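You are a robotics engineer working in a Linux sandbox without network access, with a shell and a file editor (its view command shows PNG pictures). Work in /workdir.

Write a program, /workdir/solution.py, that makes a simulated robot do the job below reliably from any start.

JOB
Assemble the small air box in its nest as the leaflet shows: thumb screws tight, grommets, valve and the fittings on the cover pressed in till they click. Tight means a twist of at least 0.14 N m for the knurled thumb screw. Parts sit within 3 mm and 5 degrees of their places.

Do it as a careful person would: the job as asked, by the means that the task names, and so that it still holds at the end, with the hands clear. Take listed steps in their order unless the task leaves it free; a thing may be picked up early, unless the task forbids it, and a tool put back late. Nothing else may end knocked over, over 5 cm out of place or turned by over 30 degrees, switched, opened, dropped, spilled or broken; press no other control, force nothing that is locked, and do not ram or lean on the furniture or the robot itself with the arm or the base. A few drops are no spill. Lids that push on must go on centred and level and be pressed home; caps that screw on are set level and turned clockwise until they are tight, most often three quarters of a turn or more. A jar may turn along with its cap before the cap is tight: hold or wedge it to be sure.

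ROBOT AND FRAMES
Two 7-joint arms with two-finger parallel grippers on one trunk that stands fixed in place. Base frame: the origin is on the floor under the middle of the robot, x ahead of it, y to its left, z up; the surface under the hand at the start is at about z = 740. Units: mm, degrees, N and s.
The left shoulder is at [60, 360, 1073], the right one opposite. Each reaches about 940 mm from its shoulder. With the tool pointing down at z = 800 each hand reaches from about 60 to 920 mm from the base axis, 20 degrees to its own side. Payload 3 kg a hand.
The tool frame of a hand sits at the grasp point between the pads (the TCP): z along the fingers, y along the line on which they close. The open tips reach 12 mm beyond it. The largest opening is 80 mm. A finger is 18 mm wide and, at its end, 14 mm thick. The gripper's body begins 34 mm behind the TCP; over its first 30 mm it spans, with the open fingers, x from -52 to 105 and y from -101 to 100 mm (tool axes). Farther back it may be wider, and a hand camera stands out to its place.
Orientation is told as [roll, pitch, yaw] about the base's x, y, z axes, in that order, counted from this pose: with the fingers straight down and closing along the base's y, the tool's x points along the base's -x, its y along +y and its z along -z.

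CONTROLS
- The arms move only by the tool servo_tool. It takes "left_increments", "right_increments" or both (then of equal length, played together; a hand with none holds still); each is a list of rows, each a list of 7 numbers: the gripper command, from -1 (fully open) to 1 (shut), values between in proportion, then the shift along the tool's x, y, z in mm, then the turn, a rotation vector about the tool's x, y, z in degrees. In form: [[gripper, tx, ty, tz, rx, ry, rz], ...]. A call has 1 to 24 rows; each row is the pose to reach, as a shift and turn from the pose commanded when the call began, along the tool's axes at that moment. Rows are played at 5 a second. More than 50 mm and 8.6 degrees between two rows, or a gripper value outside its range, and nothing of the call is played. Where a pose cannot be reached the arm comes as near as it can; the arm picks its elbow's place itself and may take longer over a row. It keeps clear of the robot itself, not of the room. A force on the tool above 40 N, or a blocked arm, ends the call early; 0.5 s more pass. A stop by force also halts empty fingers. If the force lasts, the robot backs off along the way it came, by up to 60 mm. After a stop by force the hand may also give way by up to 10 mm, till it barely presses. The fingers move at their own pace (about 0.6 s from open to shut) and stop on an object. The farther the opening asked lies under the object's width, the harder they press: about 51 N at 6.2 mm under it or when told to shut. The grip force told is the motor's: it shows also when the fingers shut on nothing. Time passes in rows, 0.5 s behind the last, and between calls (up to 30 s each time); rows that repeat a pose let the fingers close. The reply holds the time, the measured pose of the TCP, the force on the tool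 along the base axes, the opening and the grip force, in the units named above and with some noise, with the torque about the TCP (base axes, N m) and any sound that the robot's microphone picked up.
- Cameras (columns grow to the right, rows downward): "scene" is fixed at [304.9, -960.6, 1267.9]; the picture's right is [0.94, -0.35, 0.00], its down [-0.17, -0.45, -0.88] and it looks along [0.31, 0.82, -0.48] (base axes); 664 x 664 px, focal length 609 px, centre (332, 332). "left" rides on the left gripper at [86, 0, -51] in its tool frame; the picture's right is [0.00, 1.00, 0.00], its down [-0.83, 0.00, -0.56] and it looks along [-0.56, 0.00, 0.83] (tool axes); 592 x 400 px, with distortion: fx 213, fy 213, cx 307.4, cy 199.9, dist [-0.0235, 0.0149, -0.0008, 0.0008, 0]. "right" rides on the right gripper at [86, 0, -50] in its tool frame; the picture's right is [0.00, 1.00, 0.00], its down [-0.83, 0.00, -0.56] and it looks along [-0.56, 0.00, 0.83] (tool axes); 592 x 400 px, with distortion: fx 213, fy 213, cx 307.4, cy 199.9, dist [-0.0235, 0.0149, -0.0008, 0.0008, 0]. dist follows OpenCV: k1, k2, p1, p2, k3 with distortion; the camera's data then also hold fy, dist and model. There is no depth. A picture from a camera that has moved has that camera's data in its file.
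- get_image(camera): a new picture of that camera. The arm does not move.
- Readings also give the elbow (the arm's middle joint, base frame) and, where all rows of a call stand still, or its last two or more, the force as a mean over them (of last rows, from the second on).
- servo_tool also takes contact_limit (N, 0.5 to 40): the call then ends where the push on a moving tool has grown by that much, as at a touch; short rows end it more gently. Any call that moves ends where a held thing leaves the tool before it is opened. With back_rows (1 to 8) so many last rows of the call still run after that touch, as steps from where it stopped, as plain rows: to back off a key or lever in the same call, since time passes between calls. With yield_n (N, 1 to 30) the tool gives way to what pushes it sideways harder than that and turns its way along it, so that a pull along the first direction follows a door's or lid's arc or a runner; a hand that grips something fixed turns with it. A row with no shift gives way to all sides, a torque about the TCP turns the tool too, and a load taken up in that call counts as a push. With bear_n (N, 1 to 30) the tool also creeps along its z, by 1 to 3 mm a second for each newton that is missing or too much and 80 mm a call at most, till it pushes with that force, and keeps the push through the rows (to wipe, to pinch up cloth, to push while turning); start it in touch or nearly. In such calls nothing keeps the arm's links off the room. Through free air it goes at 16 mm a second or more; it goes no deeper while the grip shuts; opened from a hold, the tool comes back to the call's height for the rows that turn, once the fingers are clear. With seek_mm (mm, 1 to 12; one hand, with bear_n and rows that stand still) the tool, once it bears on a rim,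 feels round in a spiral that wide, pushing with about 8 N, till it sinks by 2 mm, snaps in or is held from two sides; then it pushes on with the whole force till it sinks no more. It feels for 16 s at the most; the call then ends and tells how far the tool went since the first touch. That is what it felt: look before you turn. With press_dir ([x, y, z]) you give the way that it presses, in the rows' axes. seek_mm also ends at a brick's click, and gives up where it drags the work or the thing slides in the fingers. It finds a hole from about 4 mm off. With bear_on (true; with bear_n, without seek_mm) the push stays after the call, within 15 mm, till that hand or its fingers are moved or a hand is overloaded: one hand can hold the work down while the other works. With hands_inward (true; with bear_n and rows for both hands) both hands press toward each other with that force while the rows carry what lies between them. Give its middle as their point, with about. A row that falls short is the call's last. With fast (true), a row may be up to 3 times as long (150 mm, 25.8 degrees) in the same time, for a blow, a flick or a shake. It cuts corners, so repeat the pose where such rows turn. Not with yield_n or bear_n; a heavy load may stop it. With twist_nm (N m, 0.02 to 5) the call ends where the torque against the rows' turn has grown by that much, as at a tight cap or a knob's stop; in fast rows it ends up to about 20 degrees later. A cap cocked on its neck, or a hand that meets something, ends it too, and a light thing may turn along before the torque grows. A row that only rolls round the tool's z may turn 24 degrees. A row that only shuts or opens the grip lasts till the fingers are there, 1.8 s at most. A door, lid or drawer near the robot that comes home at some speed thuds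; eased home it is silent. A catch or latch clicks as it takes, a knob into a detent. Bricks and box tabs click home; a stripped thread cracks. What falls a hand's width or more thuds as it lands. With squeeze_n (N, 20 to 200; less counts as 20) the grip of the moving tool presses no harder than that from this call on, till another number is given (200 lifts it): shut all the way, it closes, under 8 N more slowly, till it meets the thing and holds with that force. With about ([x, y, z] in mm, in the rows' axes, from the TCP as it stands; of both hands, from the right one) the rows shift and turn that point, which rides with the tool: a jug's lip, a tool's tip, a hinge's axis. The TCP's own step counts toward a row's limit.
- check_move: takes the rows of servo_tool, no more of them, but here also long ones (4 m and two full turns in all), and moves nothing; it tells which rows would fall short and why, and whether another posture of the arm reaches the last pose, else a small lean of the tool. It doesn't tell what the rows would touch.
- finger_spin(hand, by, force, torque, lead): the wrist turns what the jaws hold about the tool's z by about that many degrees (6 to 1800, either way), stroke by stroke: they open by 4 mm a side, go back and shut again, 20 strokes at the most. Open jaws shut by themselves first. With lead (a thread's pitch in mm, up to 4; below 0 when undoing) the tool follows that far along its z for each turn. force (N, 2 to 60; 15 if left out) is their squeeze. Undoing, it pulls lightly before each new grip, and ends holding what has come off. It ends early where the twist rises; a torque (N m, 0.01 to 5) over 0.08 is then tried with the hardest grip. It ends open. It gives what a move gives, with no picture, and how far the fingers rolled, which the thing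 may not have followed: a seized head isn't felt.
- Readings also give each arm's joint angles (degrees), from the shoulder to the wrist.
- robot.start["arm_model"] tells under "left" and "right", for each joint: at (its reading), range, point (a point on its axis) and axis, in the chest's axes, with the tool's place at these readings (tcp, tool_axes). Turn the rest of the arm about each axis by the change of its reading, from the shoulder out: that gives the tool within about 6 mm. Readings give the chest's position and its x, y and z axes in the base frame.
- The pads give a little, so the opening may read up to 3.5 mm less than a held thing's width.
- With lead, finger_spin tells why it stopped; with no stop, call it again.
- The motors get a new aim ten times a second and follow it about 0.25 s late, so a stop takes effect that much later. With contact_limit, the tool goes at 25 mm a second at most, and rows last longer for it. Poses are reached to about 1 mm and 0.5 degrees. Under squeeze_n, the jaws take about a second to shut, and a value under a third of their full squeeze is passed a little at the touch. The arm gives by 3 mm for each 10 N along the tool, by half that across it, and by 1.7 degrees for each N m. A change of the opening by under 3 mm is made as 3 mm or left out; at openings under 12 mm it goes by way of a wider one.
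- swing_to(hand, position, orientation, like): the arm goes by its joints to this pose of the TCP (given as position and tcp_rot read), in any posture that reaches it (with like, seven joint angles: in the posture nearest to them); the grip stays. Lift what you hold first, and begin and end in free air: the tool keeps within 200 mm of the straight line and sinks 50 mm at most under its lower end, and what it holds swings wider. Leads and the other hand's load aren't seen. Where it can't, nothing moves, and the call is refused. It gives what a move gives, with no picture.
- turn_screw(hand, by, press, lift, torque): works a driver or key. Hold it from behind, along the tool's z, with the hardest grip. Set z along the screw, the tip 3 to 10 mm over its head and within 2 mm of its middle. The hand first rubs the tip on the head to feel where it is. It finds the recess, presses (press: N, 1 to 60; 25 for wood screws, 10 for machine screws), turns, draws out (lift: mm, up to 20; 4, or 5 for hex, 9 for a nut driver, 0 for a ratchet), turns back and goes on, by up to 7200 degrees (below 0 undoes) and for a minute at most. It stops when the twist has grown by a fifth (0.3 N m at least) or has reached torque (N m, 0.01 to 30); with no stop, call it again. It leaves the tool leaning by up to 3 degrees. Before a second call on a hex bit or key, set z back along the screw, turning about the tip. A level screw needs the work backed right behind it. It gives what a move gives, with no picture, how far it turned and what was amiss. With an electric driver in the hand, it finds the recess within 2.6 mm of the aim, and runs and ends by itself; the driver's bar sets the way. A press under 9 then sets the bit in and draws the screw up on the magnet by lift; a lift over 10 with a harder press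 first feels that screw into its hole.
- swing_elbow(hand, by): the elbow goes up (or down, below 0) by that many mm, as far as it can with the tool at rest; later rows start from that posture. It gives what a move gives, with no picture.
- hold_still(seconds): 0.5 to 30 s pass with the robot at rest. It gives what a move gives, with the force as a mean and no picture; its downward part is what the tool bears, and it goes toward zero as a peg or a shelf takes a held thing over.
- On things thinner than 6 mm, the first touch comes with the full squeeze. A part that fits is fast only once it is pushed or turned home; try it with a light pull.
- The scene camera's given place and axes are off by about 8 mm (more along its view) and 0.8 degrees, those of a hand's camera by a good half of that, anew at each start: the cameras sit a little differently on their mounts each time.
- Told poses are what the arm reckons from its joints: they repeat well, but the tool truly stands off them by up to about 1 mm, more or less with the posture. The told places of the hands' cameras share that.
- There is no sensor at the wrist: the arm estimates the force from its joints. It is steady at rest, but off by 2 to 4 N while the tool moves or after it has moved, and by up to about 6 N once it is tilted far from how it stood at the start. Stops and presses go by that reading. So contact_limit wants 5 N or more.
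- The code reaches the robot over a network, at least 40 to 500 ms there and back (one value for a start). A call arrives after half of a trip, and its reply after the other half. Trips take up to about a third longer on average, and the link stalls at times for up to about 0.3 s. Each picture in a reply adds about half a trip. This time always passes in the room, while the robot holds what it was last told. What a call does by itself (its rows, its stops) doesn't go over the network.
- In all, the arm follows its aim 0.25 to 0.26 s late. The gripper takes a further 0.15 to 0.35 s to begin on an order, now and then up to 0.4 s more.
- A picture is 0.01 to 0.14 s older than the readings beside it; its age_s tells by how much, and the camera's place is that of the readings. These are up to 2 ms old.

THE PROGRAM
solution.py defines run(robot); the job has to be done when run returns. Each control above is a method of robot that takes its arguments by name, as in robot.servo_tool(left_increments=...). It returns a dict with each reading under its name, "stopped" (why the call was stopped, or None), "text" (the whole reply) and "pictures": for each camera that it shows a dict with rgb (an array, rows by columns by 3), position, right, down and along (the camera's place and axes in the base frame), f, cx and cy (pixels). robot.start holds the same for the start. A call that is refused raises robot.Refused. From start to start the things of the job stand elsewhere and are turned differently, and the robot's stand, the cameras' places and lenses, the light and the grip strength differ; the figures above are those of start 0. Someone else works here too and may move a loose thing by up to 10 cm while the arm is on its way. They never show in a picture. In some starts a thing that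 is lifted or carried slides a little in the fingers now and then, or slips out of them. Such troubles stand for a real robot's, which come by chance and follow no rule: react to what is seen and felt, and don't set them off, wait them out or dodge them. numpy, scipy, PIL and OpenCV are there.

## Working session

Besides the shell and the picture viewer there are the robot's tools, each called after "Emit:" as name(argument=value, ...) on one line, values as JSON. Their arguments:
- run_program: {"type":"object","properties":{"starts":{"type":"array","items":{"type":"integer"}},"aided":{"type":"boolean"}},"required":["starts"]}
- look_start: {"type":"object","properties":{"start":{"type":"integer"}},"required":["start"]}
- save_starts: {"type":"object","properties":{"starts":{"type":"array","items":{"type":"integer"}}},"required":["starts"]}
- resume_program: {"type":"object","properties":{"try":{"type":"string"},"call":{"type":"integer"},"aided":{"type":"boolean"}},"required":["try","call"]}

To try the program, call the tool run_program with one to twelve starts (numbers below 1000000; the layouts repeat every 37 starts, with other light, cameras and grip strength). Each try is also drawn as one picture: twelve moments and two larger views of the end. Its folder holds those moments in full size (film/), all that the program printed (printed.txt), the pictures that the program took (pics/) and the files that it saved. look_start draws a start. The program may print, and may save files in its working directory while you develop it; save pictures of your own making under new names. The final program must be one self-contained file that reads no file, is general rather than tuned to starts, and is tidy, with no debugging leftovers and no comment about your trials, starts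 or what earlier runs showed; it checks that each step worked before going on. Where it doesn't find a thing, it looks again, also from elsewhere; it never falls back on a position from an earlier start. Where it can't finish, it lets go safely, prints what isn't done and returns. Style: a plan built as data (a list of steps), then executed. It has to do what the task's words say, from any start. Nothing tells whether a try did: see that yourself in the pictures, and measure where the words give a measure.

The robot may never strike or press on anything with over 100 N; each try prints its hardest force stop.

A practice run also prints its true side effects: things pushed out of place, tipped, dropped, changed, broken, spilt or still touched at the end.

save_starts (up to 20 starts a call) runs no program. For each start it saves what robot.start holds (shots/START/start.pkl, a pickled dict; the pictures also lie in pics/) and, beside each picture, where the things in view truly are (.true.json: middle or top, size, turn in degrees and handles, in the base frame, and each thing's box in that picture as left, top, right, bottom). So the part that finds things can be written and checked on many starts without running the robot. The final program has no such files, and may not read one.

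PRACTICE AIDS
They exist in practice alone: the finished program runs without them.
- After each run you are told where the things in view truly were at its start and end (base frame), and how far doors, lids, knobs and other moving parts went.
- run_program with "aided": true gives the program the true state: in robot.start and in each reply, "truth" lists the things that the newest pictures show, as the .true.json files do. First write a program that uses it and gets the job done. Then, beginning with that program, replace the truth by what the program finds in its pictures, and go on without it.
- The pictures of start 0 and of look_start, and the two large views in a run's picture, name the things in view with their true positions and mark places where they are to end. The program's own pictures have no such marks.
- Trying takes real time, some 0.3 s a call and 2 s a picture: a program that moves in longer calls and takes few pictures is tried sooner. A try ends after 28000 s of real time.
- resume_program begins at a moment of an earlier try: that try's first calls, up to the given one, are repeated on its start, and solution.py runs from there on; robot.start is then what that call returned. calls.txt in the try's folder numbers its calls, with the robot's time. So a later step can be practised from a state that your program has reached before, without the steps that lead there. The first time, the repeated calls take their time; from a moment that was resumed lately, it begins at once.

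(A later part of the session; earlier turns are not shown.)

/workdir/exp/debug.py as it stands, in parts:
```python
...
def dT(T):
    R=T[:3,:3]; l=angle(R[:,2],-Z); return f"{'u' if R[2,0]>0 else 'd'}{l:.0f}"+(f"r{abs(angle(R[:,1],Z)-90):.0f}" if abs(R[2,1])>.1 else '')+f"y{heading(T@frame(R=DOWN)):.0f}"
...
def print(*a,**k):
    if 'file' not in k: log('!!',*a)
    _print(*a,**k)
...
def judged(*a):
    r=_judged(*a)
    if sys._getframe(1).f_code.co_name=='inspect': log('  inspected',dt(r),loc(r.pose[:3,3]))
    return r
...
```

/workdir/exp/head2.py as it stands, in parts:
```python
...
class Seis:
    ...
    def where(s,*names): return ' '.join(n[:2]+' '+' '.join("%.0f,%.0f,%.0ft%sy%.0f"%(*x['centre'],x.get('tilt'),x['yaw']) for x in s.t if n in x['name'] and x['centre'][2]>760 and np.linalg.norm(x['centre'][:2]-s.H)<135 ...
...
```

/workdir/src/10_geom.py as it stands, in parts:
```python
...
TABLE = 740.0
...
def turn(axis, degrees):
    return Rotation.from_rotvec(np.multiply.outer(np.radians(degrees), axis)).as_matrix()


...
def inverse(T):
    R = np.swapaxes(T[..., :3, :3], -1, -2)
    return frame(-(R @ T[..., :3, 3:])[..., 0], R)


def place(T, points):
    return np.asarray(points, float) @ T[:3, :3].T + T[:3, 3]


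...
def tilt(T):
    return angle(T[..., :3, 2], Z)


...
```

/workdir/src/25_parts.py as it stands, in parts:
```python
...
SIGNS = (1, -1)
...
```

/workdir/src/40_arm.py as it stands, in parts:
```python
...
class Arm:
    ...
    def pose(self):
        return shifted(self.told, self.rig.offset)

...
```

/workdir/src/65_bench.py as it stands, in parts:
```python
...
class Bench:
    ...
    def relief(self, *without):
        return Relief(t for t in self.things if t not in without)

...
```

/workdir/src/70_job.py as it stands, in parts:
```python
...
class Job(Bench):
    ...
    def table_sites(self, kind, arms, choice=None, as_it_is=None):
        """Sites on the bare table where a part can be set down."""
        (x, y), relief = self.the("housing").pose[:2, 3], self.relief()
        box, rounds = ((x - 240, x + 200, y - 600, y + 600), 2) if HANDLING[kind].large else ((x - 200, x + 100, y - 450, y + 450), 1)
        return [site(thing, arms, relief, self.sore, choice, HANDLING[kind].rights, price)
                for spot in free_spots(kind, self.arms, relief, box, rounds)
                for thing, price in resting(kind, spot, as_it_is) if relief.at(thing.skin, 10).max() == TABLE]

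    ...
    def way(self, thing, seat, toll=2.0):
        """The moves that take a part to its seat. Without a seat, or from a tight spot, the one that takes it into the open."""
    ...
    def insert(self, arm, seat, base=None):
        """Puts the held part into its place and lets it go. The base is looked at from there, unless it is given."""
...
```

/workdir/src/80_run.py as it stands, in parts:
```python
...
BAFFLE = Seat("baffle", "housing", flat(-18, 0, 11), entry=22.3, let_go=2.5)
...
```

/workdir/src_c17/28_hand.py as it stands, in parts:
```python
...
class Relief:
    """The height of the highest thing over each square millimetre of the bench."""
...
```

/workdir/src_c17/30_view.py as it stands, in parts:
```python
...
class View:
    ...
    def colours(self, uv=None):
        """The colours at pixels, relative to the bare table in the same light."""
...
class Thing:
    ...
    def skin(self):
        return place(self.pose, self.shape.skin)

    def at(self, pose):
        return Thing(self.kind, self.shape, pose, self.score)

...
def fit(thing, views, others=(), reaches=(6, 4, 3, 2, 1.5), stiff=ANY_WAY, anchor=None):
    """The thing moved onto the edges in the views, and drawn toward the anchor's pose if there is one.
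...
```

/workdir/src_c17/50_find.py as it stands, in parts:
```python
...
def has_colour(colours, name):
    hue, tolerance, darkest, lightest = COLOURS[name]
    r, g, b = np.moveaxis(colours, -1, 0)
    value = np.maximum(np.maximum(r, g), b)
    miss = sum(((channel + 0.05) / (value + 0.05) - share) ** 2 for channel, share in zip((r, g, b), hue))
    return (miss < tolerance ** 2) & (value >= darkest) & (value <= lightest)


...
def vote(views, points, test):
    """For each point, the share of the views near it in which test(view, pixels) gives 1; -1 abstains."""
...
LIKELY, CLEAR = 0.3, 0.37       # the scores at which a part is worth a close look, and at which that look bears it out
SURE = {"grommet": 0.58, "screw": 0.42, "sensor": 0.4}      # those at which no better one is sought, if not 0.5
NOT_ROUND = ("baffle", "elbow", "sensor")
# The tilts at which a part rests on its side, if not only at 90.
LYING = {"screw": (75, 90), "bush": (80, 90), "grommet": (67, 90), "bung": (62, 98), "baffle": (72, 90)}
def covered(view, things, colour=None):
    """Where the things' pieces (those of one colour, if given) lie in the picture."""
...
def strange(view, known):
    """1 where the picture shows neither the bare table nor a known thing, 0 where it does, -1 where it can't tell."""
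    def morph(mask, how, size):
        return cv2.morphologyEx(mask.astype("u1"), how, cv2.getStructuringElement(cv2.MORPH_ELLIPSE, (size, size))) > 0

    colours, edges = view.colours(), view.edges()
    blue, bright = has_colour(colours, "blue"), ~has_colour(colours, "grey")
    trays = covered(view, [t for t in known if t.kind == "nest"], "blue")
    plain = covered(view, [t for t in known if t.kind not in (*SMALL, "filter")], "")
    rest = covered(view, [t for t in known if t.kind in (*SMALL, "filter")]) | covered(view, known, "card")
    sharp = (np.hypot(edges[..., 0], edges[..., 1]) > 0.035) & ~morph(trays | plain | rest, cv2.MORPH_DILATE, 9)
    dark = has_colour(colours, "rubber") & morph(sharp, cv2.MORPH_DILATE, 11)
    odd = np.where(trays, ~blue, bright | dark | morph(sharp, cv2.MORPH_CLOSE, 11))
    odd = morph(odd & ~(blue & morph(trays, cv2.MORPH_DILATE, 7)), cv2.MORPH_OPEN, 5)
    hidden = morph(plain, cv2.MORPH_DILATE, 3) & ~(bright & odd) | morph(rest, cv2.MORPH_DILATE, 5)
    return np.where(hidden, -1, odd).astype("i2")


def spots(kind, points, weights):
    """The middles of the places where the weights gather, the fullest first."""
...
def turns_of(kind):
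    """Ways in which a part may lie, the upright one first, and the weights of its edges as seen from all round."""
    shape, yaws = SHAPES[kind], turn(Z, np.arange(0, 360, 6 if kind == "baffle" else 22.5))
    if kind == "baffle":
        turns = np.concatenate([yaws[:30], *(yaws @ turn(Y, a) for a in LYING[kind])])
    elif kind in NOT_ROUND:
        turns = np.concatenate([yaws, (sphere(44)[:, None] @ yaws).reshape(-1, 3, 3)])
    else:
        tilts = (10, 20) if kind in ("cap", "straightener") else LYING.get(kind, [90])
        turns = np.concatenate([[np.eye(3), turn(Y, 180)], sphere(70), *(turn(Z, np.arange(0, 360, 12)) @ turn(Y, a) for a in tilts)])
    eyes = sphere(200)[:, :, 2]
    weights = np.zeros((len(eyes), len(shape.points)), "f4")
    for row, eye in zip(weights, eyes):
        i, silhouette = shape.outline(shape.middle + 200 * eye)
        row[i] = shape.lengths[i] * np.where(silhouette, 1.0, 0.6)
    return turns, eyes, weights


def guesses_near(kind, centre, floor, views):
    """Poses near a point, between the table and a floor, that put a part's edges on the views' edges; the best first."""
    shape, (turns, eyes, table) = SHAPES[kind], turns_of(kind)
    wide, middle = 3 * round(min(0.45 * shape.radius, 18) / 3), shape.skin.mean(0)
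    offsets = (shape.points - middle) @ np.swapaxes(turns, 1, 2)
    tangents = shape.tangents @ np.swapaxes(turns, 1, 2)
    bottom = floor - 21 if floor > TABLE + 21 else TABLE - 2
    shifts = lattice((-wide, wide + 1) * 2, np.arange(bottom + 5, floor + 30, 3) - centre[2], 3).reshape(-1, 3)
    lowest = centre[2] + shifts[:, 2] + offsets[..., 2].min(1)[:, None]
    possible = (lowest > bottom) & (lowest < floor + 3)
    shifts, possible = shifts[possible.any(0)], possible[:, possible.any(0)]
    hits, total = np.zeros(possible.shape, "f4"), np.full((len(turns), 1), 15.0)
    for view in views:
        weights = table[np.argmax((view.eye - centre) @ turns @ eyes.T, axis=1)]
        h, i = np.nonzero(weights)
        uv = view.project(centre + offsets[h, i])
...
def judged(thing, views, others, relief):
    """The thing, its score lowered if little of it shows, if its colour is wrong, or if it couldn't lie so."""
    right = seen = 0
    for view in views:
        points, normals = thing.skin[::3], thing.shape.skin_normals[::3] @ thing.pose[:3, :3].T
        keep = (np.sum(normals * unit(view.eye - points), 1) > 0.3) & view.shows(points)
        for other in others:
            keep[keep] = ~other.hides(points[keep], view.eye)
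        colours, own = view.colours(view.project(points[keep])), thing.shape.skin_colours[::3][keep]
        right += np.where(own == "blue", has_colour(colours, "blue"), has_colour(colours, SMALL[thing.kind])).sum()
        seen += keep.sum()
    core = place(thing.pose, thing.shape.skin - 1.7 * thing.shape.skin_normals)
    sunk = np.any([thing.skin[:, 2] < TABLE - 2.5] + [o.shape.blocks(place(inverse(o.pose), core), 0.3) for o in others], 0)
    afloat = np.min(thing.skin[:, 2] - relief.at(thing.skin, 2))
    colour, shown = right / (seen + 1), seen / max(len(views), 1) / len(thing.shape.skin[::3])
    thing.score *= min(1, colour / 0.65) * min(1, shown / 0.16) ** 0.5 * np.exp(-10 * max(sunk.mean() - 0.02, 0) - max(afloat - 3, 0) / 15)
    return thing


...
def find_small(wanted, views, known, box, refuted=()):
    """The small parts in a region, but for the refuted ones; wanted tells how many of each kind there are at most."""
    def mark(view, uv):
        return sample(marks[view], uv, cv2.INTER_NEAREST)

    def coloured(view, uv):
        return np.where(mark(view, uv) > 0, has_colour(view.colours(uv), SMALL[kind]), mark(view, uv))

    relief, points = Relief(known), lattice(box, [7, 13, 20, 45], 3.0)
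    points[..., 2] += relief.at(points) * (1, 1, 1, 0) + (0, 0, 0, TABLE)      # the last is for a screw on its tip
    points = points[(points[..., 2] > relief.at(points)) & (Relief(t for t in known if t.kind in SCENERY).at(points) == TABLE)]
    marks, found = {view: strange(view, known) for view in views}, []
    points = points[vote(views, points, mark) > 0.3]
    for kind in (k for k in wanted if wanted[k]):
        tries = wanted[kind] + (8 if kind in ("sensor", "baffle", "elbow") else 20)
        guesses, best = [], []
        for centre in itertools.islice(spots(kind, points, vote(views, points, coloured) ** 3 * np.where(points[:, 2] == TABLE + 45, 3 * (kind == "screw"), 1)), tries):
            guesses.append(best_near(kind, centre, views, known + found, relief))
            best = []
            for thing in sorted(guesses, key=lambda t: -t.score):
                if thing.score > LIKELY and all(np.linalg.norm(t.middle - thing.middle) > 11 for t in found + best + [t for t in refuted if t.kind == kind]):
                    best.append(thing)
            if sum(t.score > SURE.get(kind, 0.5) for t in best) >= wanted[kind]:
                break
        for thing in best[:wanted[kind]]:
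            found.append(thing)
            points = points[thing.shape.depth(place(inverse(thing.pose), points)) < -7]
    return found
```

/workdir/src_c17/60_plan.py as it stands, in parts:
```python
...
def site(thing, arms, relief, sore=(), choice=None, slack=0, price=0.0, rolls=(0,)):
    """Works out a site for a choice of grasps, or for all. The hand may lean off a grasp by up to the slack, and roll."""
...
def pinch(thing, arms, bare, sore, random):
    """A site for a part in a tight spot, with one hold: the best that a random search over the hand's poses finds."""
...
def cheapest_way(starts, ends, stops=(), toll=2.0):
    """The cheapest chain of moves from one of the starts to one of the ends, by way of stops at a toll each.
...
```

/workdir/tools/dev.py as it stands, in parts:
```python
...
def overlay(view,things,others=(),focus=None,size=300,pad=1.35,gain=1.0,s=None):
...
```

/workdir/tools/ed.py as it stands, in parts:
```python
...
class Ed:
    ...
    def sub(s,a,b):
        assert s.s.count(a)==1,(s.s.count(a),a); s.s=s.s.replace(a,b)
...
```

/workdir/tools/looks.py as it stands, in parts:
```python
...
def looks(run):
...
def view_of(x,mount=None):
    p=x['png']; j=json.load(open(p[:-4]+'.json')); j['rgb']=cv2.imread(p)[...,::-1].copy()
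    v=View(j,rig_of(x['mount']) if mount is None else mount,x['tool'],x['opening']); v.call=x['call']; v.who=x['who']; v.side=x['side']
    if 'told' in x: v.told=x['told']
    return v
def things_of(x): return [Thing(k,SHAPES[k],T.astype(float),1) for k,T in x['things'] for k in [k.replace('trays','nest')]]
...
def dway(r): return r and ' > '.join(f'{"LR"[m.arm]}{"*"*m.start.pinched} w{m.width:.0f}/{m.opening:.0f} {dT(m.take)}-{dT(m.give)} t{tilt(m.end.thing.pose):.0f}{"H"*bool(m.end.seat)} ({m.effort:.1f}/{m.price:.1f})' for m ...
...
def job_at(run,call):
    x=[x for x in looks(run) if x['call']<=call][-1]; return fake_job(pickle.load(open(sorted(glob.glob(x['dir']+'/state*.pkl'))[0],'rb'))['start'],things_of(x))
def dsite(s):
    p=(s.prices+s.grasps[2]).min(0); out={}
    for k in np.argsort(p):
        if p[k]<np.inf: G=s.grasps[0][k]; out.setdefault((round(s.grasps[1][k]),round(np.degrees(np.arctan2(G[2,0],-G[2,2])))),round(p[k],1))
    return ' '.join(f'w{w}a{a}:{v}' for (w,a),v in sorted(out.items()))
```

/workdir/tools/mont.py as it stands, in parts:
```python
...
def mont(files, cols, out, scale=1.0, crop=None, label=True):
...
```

```bash
cd /workdir && export OMP_NUM_THREADS=1 OPENBLAS_NUM_THREADS=1 && cat > /tmp/a.py <<'E'
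import sys; sys.path.insert(0,'/workdir/tools')
from looks import *
L=looks('054_start166'); xs=[x for x in L if 1506<=x['call']<=1528]; vs=[view_of(x) for x in xs]; T=things_of(xs[0])
s=next(t for t in T if t.kind=='sensor'); oth=[t for t in T if t is not s and np.linalg.norm(t.middle-s.middle)<t.shape.radius+80]
print([(round(np.linalg.norm(v.eye-s.middle))) for v in vs],[t.kind for t in oth])
f=fit(s,vs[:5],oth); print('fit',f.score); print('judged',judged(f.at(f.pose),vs[:5],oth,Relief(oth)).score)
mont([overlay(v,[f],size=300,pad=2.5) for v in vs[:6]]+[overlay(v,[],focus=f,size=300,pad=2.5) for v in vs[:6]],6,'v/b.png',1)
E
python /tmp/a.py; sed -n 120,252p src/30_view.py
```

```text
[122, 152, 121, 133, 134, 134, 133] ['nest', 'room']
fit 0.3869347896430034
judged 0.3869347896430034
        near = np.flatnonzero((np.linalg.norm(np.cross(sight, middle), axis=1) < self.shape.radius)
                              & (np.linalg.norm(points - eye, axis=1) > np.linalg.norm(middle) - self.shape.radius))
        hidden = np.zeros(len(points), bool)
        hidden[near] = self.shape.hides(place(back, points[near]), place(back, eye))
        return hidden


def seen_edges(thing, view, others=()):
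    """The thing's edge samples that a view should show, and the weight of each."""
    i, silhouette = thing.shape.outline(place(inverse(thing.pose), view.eye))
    points = place(thing.pose, thing.shape.points[i])
    keep = view.shows(points)
    for other in others:
        keep[keep] = ~other.hides(points[keep], view.eye)
    return i[keep], (thing.shape.lengths[i] * np.where(silhouette, 1.0, 0.6))[keep]


def edge_pixels(thing, view, i):
    """Edge samples as points, pixels, normals in the picture and pixels per mm along those normals."""
    points = place(thing.pose, thing.shape.points[i])
    uv = view.project(points)
    slopes = np.stack([view.project(points + 0.1 * axis) - uv for axis in (X, Y, Z)], -1) * 10
    along = unit(np.einsum("nij,nj->ni", slopes, thing.shape.tangents[i] @ thing.pose[:3, :3].T))
    normals = np.c_[-along[:, 1], along[:, 0]]
    return points, uv, normals, np.einsum("ni,nij->nj", normals, slopes)


def doubled(normals):
    return np.stack([normals[..., 0] ** 2 - normals[..., 1] ** 2, 2 * normals[..., 0] * normals[..., 1]], -1)


def match_edges(thing, view, i, reach):
    """Looks for each edge sample across its line: its point, pixels per mm, offset in pixels and strength."""
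    points, uv, normals, slopes = edge_pixels(thing, view, i)
    steps = np.arange(-np.ceil(reach) - 1, np.ceil(reach) + 2)
    contrast = np.sum(view.edges(uv[:, None] + normals[:, None] * steps[:, None])
                      * doubled(normals)[:, None], -1).clip(0)
    before, here, after = contrast[:, :-2], contrast[:, 1:-1], contrast[:, 2:]
    strength = np.where((here >= before) & (here > after), here ** 2 / (here ** 2 + FAINT ** 2), 0)
    offsets = steps[1:-1] + 0.5 * (after - before) / np.maximum(2 * here - before - after, 1e-6)
    best = np.argmax(strength * (0.3 + here) / (1 + (offsets / (0.6 * reach)) ** 2), axis=1)
    rows = np.arange(len(i))
    return points, slopes, offsets[rows, best].clip(-reach - 1, reach + 1), strength[rows, best]


def robust_solve(J, offsets, weights, scale, prior, wish=0.0):
    """Least squares with outliers weighed down; prior is each unknown's stiffness toward its wish."""
    x = np.zeros(J.shape[1])
    for _ in range(3):
        w = weights / (1 + ((offsets - J @ x) / scale) ** 2) ** 2
        x = np.linalg.solve(J.T @ (J * w[:, None]) + np.diag(prior), J.T @ (w * offsets) + prior * wish)
    return x


def motion_rows(points, slopes, about):
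    """Pixels per mm of shift and per degree of turn about a point."""
    return np.c_[slopes, np.radians(np.cross(points - about, slopes))]


def nudged(T, x, about):
    return shifted(twisted(T, turn(unit(x[3:]), np.linalg.norm(x[3:])), about), x[:3])


ANY_WAY = np.array([1, 1, 1, 0.1, 0.1, 0.1]) * 0.3      # stiffness against shifts and turns in a fit
LEVEL = np.array([0.3, 0.3, 0.3, 1e9, 1e9, 0.03])
RESTING = np.array([0.3, 0.3, 1e9, 1e9, 1e9, 0.03])
SLIDING = np.array([1, 1, 1e9, 1e9, 1e9, 1])
NEARLY = np.array([3, 3, 10, 1e9, 1e9, 3])
IN_JAWS = np.array([6, 3, 1.5, 1, 0.15, 1])             # in the tool frame


def fit(thing, views, others=(), reaches=(6, 4, 3, 2, 1.5), stiff=ANY_WAY, anchor=None):
    """The thing moved onto the edges in the views, and drawn toward the anchor's pose if there is one.
    Its score is the share of its edges that are there."""
    thing = thing.at(thing.pose)
    others = [o for o in others if o is not thing]
    seen = looked_from = None
    for reach in reaches:
        if seen is None or gap(looked_from, thing.pose)[0] > 3 or gap(looked_from, thing.pose)[1] > 4:
            seen, looked_from = [(v, *seen_edges(thing, v, others)) for v in views], thing.pose
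            seen = [s for s in seen if len(s[1]) > 5]
        if not seen:
            thing.score = 0.0
            return thing
        points, slopes, offsets, strength = map(np.concatenate,
                                                zip(*(match_edges(thing, v, i, reach) for v, i, _ in seen)))
        weights = np.concatenate([w for _, _, w in seen])
        J = motion_rows(points, slopes, thing.middle)
        wish = np.r_[anchor.middle - thing.middle, rotvec(anchor.pose[:3, :3] @ thing.pose[:3, :3].T)] if anchor else 0.0
        x = robust_solve(J, offsets, weights * strength, max(0.7 * reach, 1.0), stiff, wish)
        thing.pose = nudged(thing.pose, x, thing.middle)
    thing.score = np.sum(weights * strength * np.exp(-0.5 * ((offsets - J @ x) / 0.8) ** 2)) / (weights.sum() + 15)
    return thing


def pad_edges():
    """Edges of the dark pads on the open fingers, in the tool frame."""
    lines = np.array([((9, 41.5, 9.4), (9, 47, 9.4)), ((9, 49.1, -4), (9, 49.1, 7)),
                      ((-9, 41.5, -5.2), (-9, 46.5, -5.2)), ((6, 48.2, -5.6), (-7, 48.2, -5.6))])
    a, b = np.concatenate([lines, lines * (1, -1, 1)]).transpose(1, 0, 2)
    points = a + (b - a) * np.linspace(0, 1, 5)[:, None, None]
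    return Thing("pads", SimpleNamespace(points=points.reshape(-1, 3), tangents=np.tile(unit(b - a), (5, 1))), np.eye(4))


def calibrate(things, views, reaches=(18, 15, 12, 10, 8, 6, 5, 5, 4, 3, 2, 2, 1.5)):
    """Fits things that rest on the table as one, together with the rigs of the views, which also show the pads."""
    rigs, about, pads = list(dict.fromkeys(v.rig for v in views)), things[0].middle, pad_edges()
    prior = np.concatenate([RESTING] + [[15.0] * 3 + [300.0] * 3 + [150.0] * 3] * len(rigs))
    seen = [(t, v, *seen_edges(t, v, [o for o in things if o is not t])) for t in things for v in views]
    seen, on_pads = [s for s in seen if len(s[2]) > 20], []
    for rig in rigs:
        view = next(v for v in views if v.rig is rig).from_tool()
        view.rgb, view._edges = sum(v.rgb / np.float32(sum(w.rig is rig for w in views)) for v in views if v.rig is rig), None
        on_pads.append((pads, view, np.arange(len(pads.shape.points)), 100))
    for reach in reaches:
        rows = []
        for thing, view, i, weights in seen + on_pads * (reach < 6):
            if thing is pads:
                view.tool = frame(-view.rig.offset)
            points, slopes, offsets, strength = match_edges(thing, view, i, reach)
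            J, k = np.zeros((len(i), len(prior))), 6 + 9 * rigs.index(view.rig)
            J[:, k:k + 6] = -motion_rows(place(inverse(view.pose), points), slopes @ view.pose[:3, :3], 0)
            if thing is not pads:
                J[:, :6], J[:, k + 6:k + 9] = motion_rows(points, slopes, about), -slopes
            rows.append((J, offsets, weights * strength))
        wish = np.concatenate([np.zeros(6)] + [-np.r_[rig.mount[:3, 3], rotvec(rig.mount[:3, :3]), rig.offset] for rig in rigs])
        x = robust_solve(*map(np.concatenate, zip(*rows)), max(0.7 * reach, 1.0), prior, wish)
        for thing in things:
            thing.pose = nudged(thing.pose, x[:6], about)
        for rig, step in zip(rigs, x[6:].reshape(-1, 9)):
            rig.mount, rig.offset = rig.mount @ nudged(np.eye(4), step[:6], np.zeros(3)), rig.offset + step[6:]
    for view in views:
        view._free = None
```

View /workdir/v/b.png

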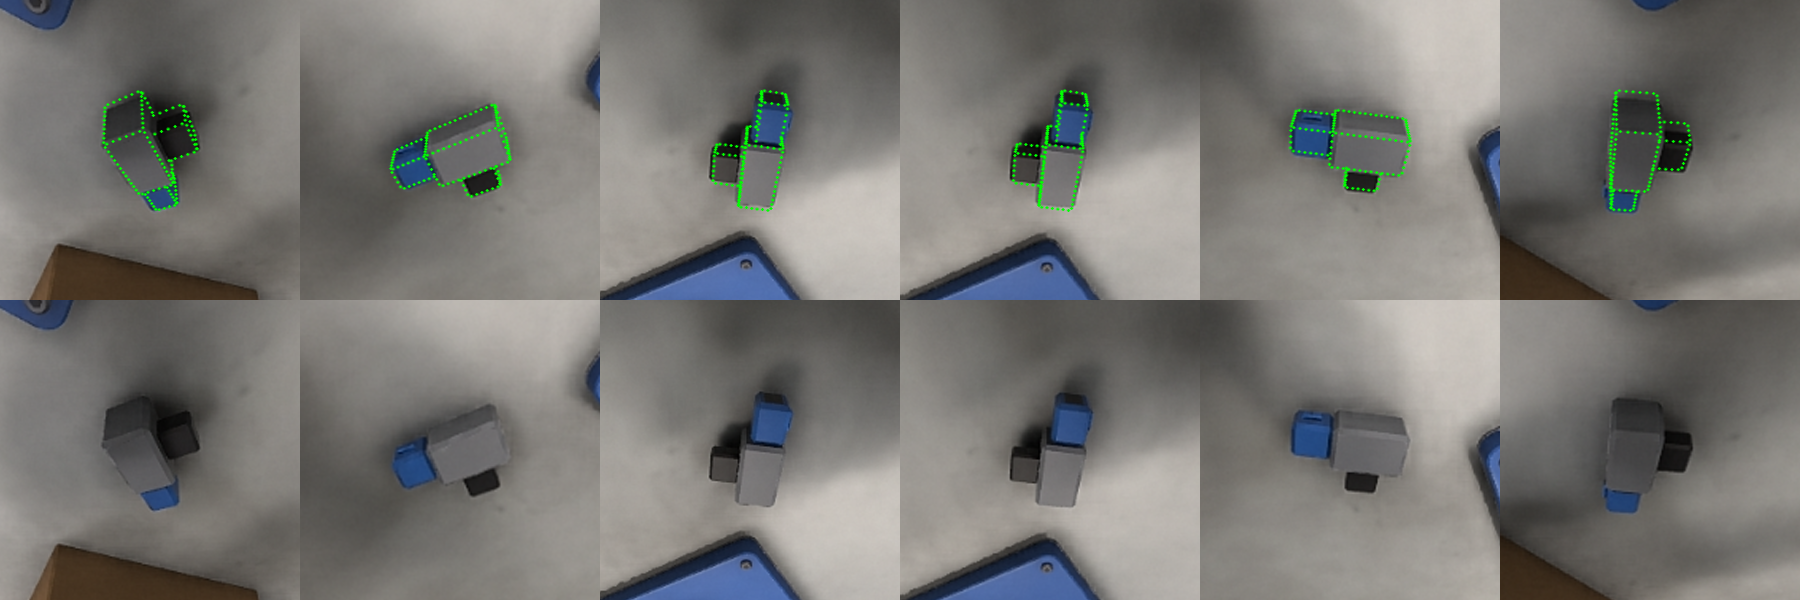

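```bash
cd /workdir && export OMP_NUM_THREADS=1 OPENBLAS_NUM_THREADS=1 && cat > /tmp/a.py <<'E'
import sys; sys.path.insert(0,'/workdir/tools')
from looks import *
L=looks('054_start163'); xs=[x for x in L if 393<=x['call']<=414]; vs=[view_of(x) for x in xs]; T=things_of(xs[0])
ims=[]
for v in vs[:8]:
    c=v.colours().max(2); m=cv2.erode(covered(v,[t for t in T if t.kind in('housing','cover')]),np.ones((7,7),'u1'))>0
    im=v.rgb[...,::-1].copy(); im[m&(c>0.55)]=(255,0,0); im[m&(c>0.7)]=(0,255,0); im[m&(c>0.85)]=(0,0,255); ims.append(im)
L=looks('054_start166'); xs=[x for x in L if 1380<=x['call']<=1500 and x['who'] in('look_round','insert')][:4]
for x in xs:
    v=view_of(x); T=things_of(x)
    c=v.colours().max(2); m=cv2.erode(covered(v,[t for t in T if t.kind in('housing','cover')]),np.ones((7,7),'u1'))>0
    im=v.rgb[...,::-1].copy(); im[m&(c>0.55)]=(255,0,0); im[m&(c>0.7)]=(0,255,0); im[m&(c>0.85)]=(0,0,255); ims.append(im)
mont(ims,4,'v/b.png',0.8)
E
python /tmp/a.py
```

```text
(no output)
```

View /workdir/v/b.png

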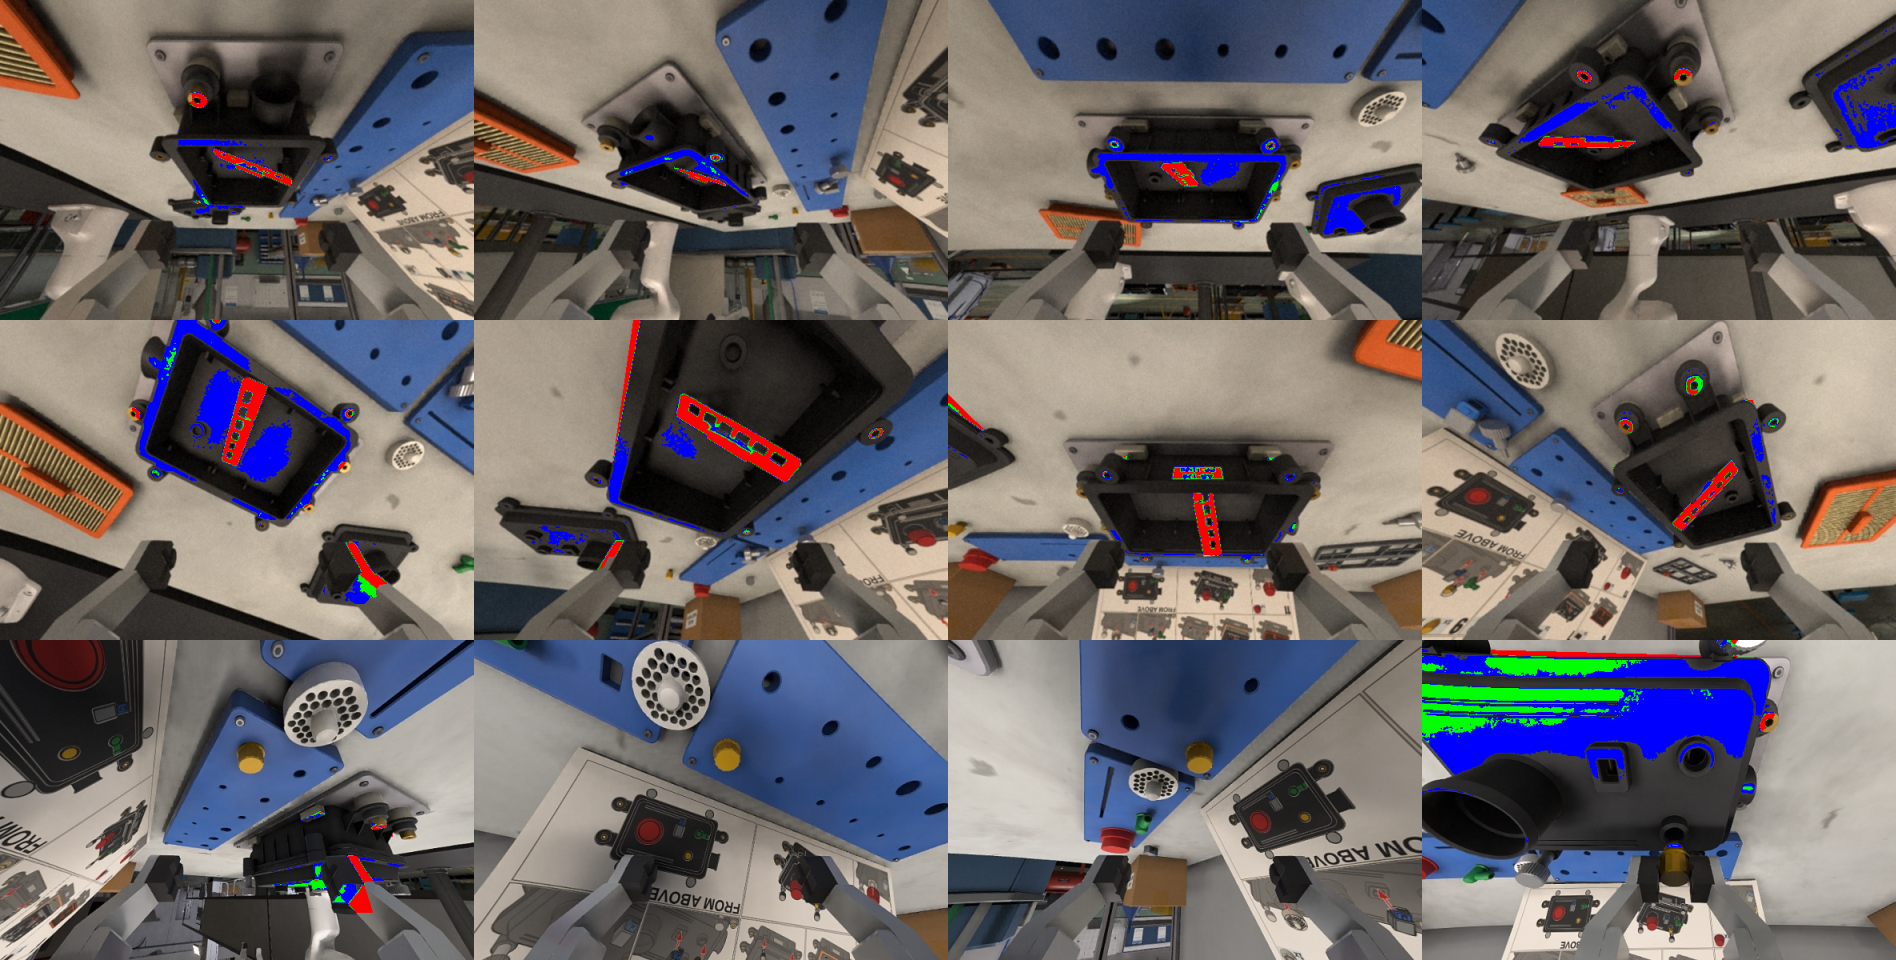

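```bash
cd /workdir && export OMP_NUM_THREADS=1 OPENBLAS_NUM_THREADS=1 && python - <<'E'
import sys; sys.path.insert(0,'tools')
from ed import Ed
with Ed('src/50_find.py') as e:
    e.sub("""    blue, bright = has_colour(colours, "blue"), ~has_colour(colours, "grey")
""","""    black = morph(covered(view, [t for t in known if t.kind in ("housing", "cover")]), cv2.MORPH_ERODE, 9)
    blue, bright = has_colour(colours, "blue"), ~has_colour(colours, "grey") | black & (colours.max(2) > 0.82)
""")
    e.sub("""        turns = np.concatenate([yaws[:30], *(yaws @ turn(Y, a) for a in LYING[kind])])
""","""        turns = np.concatenate([yaws[:30], *(yaws @ turn(Y, a) for a in LYING[kind]),
                                *(yaws @ turn(X, slant) @ turn(Y, a) for slant in (11, 25) for a in (-75, 0, 75))])
""")
    e.sub("""    afloat = np.min(thing.skin[:, 2] - relief.at(thing.skin, 2))
""","""    gaps = thing.skin[:, 2] - relief.at(thing.skin, 2)
    afloat = max(gaps[side * thing.shape.skin[:, 1] > -8].min() for side in SIGNS)
""")
    e.sub("""    return thing


def at_rest""","""    thing.score *= BEVELLED.get(thing.kind, 1)
    return thing


def at_rest""")
    e.sub("""SURE = {"grommet": 0.58, "screw": 0.42, "sensor": 0.4}      # those at which no better one is sought, if not 0.5
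""","""SURE = {"grommet": 0.58, "screw": 0.42}     # those at which no better one is sought, if not 0.5
BEVELLED = {"sensor": 1.2}                  # what makes up for edges that don't show well
""")
    e.sub("np.arange(bottom + 5, floor + 30, 3)","np.arange(bottom + 5, floor + max(30, 0.65 * shape.radius), 3)")
    e.sub("""        guesses, best = [], []
        for centre in itertools.islice(spots(kind, points, vote(views, points, coloured) ** 3 * np.where(points[:, 2] == TABLE + 45, 3 * (kind == "screw"), 1)), tries):
""","""        guesses, best = [], []
        weights = vote(views, points, coloured) ** 3 * np.where(points[:, 2] == TABLE + 45, {"screw": 3, "baffle": 1}.get(kind, 0), 1)
        for centre in itertools.islice(spots(kind, points, weights), tries):
""")
    e.sub("# the last is for a screw on its tip","# the last is for parts that stand up")
E
cat > /tmp/a.py <<'E'
import sys; sys.path.insert(0,'/workdir/tools')
from looks import *
L=looks('054_start163')
_b=best_near
def best_near(k,c,*a):
    t0=time.time(); r=_b(k,c,*a); print('   ',c,r.middle,'%.2f'%r.score,'%.1fs'%(time.time()-t0)); return r
import dev; dev.best_near=best_near
for a,b,box in((393,414,(418,718,-98,202)),(451,468,(440,740,-100,200))):
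    xs=[x for x in L if a<=x['call']<=b]; vs=[view_of(x) for x in xs]; T=[t for t in things_of(xs[0]) if t.kind!='baffle']
    t0=time.time(); f=find_small({'baffle':1},vs,T,box); print([(t.middle,t.score,tilt(t.pose),t.pose[:3,1]) for t in f],time.time()-t0)
    if f: mont([overlay(v,f,size=300) for v in vs[:8]],4,'v/b.png',1); best=f[0]
j=job_at('054_start163',393); j.things=T+[best]; j.fitted={}
t0=time.time(); print(dway(j.way(best,BAFFLE)),time.time()-t0)
E
python /tmp/a.py
```

```text
    [564.69  60.72 768.39] [565.74  61.66 777.13] 0.54 3.3s
[(array([565.74,  61.66, 777.13]), np.float64(0.5354143908261075), np.float64(90.00000009366249), array([0.87, 0.17, 0.47]))] 4.3121418952941895
    [580.85  68.09 769.11] [566.59  61.97 778.49] 0.63 2.0s
[(array([566.59,  61.97, 778.49]), np.float64(0.6326912786784967), np.float64(90.65885673487307), array([0.87, 0.16, 0.47]))] 2.916679859161377
None 9.024423837661743
```

```bash
cd /workdir && export OMP_NUM_THREADS=1 OPENBLAS_NUM_THREADS=1 && cat >> /tmp/a.py <<'E'
pickle.dump(best.pose,open('/tmp/bp.pkl','wb'))
for k in range(3):
    s=pinch(best,j.arms,j.relief(best),[],j.random); print(s.prices.ravel(),s.grasps[1],dT(s.tools[0,0]),place(inverse(best.pose),s.tools[0,0][:3,3]+8*s.tools[0,0][:3,2]))
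    print(dway(cheapest_way([s],j.table_sites('baffle',j.arms,s.grasps,best.pose[:3,:3]))))
print(dsite(site(best,j.arms,j.relief())))
E
python /tmp/a.py; cat src/28_hand.py
```

```text
    [564.69  60.72 768.39] [565.74  61.66 777.13] 0.54 3.1s
[(array([565.74,  61.66, 777.13]), np.float64(0.5354143908261075), np.float64(90.00000009366249), array([0.87, 0.17, 0.47]))] 4.149652719497681
    [580.85  68.09 769.11] [566.59  61.97 778.49] 0.63 2.0s
[(array([566.59,  61.97, 778.49]), np.float64(0.6326912786784967), np.float64(90.65885673487307), array([0.87, 0.16, 0.47]))] 2.9267733097076416
None 7.583538055419922
[0.76 0.76] [21.74] u3y11 [ 2.26 33.01 10.84]
L* w22/36 u3y11-u3y11 t91 (0.8/3.1)
[0.76 0.76] [22.26] d0y10 [ 4.55 -7.29 11.09]
L* w22/36 d0y10-d0y10 t91 (0.8/3.1)
[0.76 0.76] [22.28] d1y12 [ 7.35 17.71 10.97]
L* w22/36 d1y12-d1y12 t91 (0.8/3.1)


# ------------------------------------------------------- the hand and its room

CAMERA = np.array([86.2, 0, -50.4])     # in the tool frame
TIP = 12.0                              # how far the fingers reach beyond the TCP


def finger_boxes(opening):
    """The fingers as boxes (low corner, high corner) in the tool frame."""
    return np.array([((-x, y0, z0), (x, y1, z1))
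                     for x, inner, outer, z0, z1 in ((9, 0, 14, -6, TIP), (10, 4, 20, -16, -6), (10.5, 8, 27, -34, -16))
                     for y0, y1 in ((opening / 2 + inner, opening / 2 + outer), (-opening / 2 - outer, -opening / 2 - inner))])


def box_points(box, step):
    points = np.stack(np.meshgrid(*(np.linspace(a, b, int(np.ceil((b - a) / step)) + 1) for a, b in zip(*box))), -1)
    return points[np.any((points == box[0]) | (points == box[1]), -1)]


@functools.cache
def finger_points(opening):
    return np.vstack([box_points(box, 3.0 if box[1, 2] == TIP else 5.0) for box in finger_boxes(opening)])


BODY_BOXES = (      # the gripper's body, the camera and the wrist, each with a spacing for its points
    (((-16, -92, -41), (16, 92, -34)), 11), (((-21, -101, -100), (21, 101, -49)), 14),
    (((-52, -15, -68), (-30, 15, -44)), 12), (((70, -15, -58), (86, 15, -44)), 12), (((86, -15, -78), (99, 15, -53)), 12),
    (((32, -8, -100), (74, 8, -72)), 14), (((-44, -88, -165), (44, 88, -118)), 32), (((-52, -52, -270), (52, 52, -185)), 35))
BODY = np.vstack([box_points(box, step) for box, step in BODY_BOXES])


def fingertips(point, leans):
    """Tool poses, turned every way, that put the shut fingertips on a point: flat, or with an edge where the hand leans."""
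    R = (turn(Z, np.arange(0, 360, 15))[:, None] @ turn(Y, np.array(leans)) @ DOWN).reshape(-1, 3, 3)
    return frame(point - TIP * R[:, :, 2] + 9 * np.sign(R[:, 2:, 0].round(2)) * R[:, :, 0], R)


class Relief:
    """The height of the highest thing over each square millimetre of the bench."""

    def __init__(self, things=(), corner=(100, -900), heights=None):
        self.corner = np.array(corner)
        self.heights = np.full((1100, 1900), TABLE, "f4") if heights is None else heights
        self._grown = {0: self.heights}
        for thing in things:
            for piece in thing.shape.solids:
                self.add(piece, thing.pose)

    def near(self, point, things=(), reach=330):
        """The part of the relief around a point, with more things in it."""
        low = np.maximum(np.round(point[:2] - self.corner).astype(int) - reach, 0)
        return Relief(things, self.corner + low, self.heights[low[0]:, low[1]:][:2 * reach, :2 * reach].copy())

    def add(self, piece, pose):
        corners = place(pose, np.vstack([piece.low, piece.high]))[:, :2] - self.corner
        (i0, j0), (i1, j1) = np.clip([corners.min(0), corners.max(0) + 2], 0, self.heights.shape).astype(int)
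        normals = piece.normals @ pose[:3, :3].T
        x, y = np.ogrid[i0:i1, j0:j1]
        top, bottom = np.full((i1 - i0, j1 - j0), np.inf), -np.inf
        for (a, b, c), offset in zip(normals, piece.offsets + normals @ pose[:3, 3]):
            z = (offset - a * (x + self.corner[0]) - b * (y + self.corner[1])) / (c if abs(c) > 1e-6 else 1e-6)
            top, bottom = (np.minimum(top, z), bottom) if c >= -1e-6 else (top, np.maximum(bottom, z))
        self.heights[i0:i1, j0:j1] = np.maximum(self.heights[i0:i1, j0:j1], np.where(top >= bottom, top, TABLE))

    def grown(self, within):
        """The greatest heights within so many mm."""
        if within not in self._grown:
            self._grown[within] = cv2.dilate(self.heights, np.ones((2 * within + 1,) * 2, "u1"))
        return self._grown[within]

    def at(self, points, within=0):
        i, j = ((points[..., k] - self.corner[k] + 0.5).astype("i4").clip(0, self.heights.shape[k] - 1) for k in (0, 1))
        return self.grown(within)[i, j]

    def spare(self, poses, points, within):
        """For each pose, how far the points that ride on it stay above the relief."""
        spare, points = np.zeros(len(poses)), np.c_[points, np.ones(len(points))].T.astype("f4")
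        poses = shifted(poses, -np.r_[self.corner, 0]).astype("f4")
        for first in range(0, len(poses), 100):
            x, y, z = (poses[first:first + 100, k] @ points for k in range(3))
            below = cv2.remap(self.grown(within), y, x, cv2.INTER_NEAREST, borderMode=cv2.BORDER_REPLICATE)
            spare[first:first + 100] = np.min(z - below, 1)
        return spare

    def crowding(self, poses, points, grades):
        """For each pose, the price of the first grade (mm beside, mm below, price) that the points keep."""
        prices, i = np.full(len(poses), np.inf), np.arange(len(poses))
        i = i[self.spare(poses, points[::11], grades[-1][0]) > grades[-1][1]]
        for beside, below, price in reversed(grades):
            i = i[self.spare(poses[i], points, beside) > below]
            prices[i] = price
        return prices


BODY_GRADES = ((12, 6, 0), (8, 3.5, 0.4), (4, 1.5, 1.5))
FINGER_GRADES = ((4, 1.4, 0), (2, 0.9, 0.5), (1, 0.7, 1.5), (0, 0.3, 4))
```

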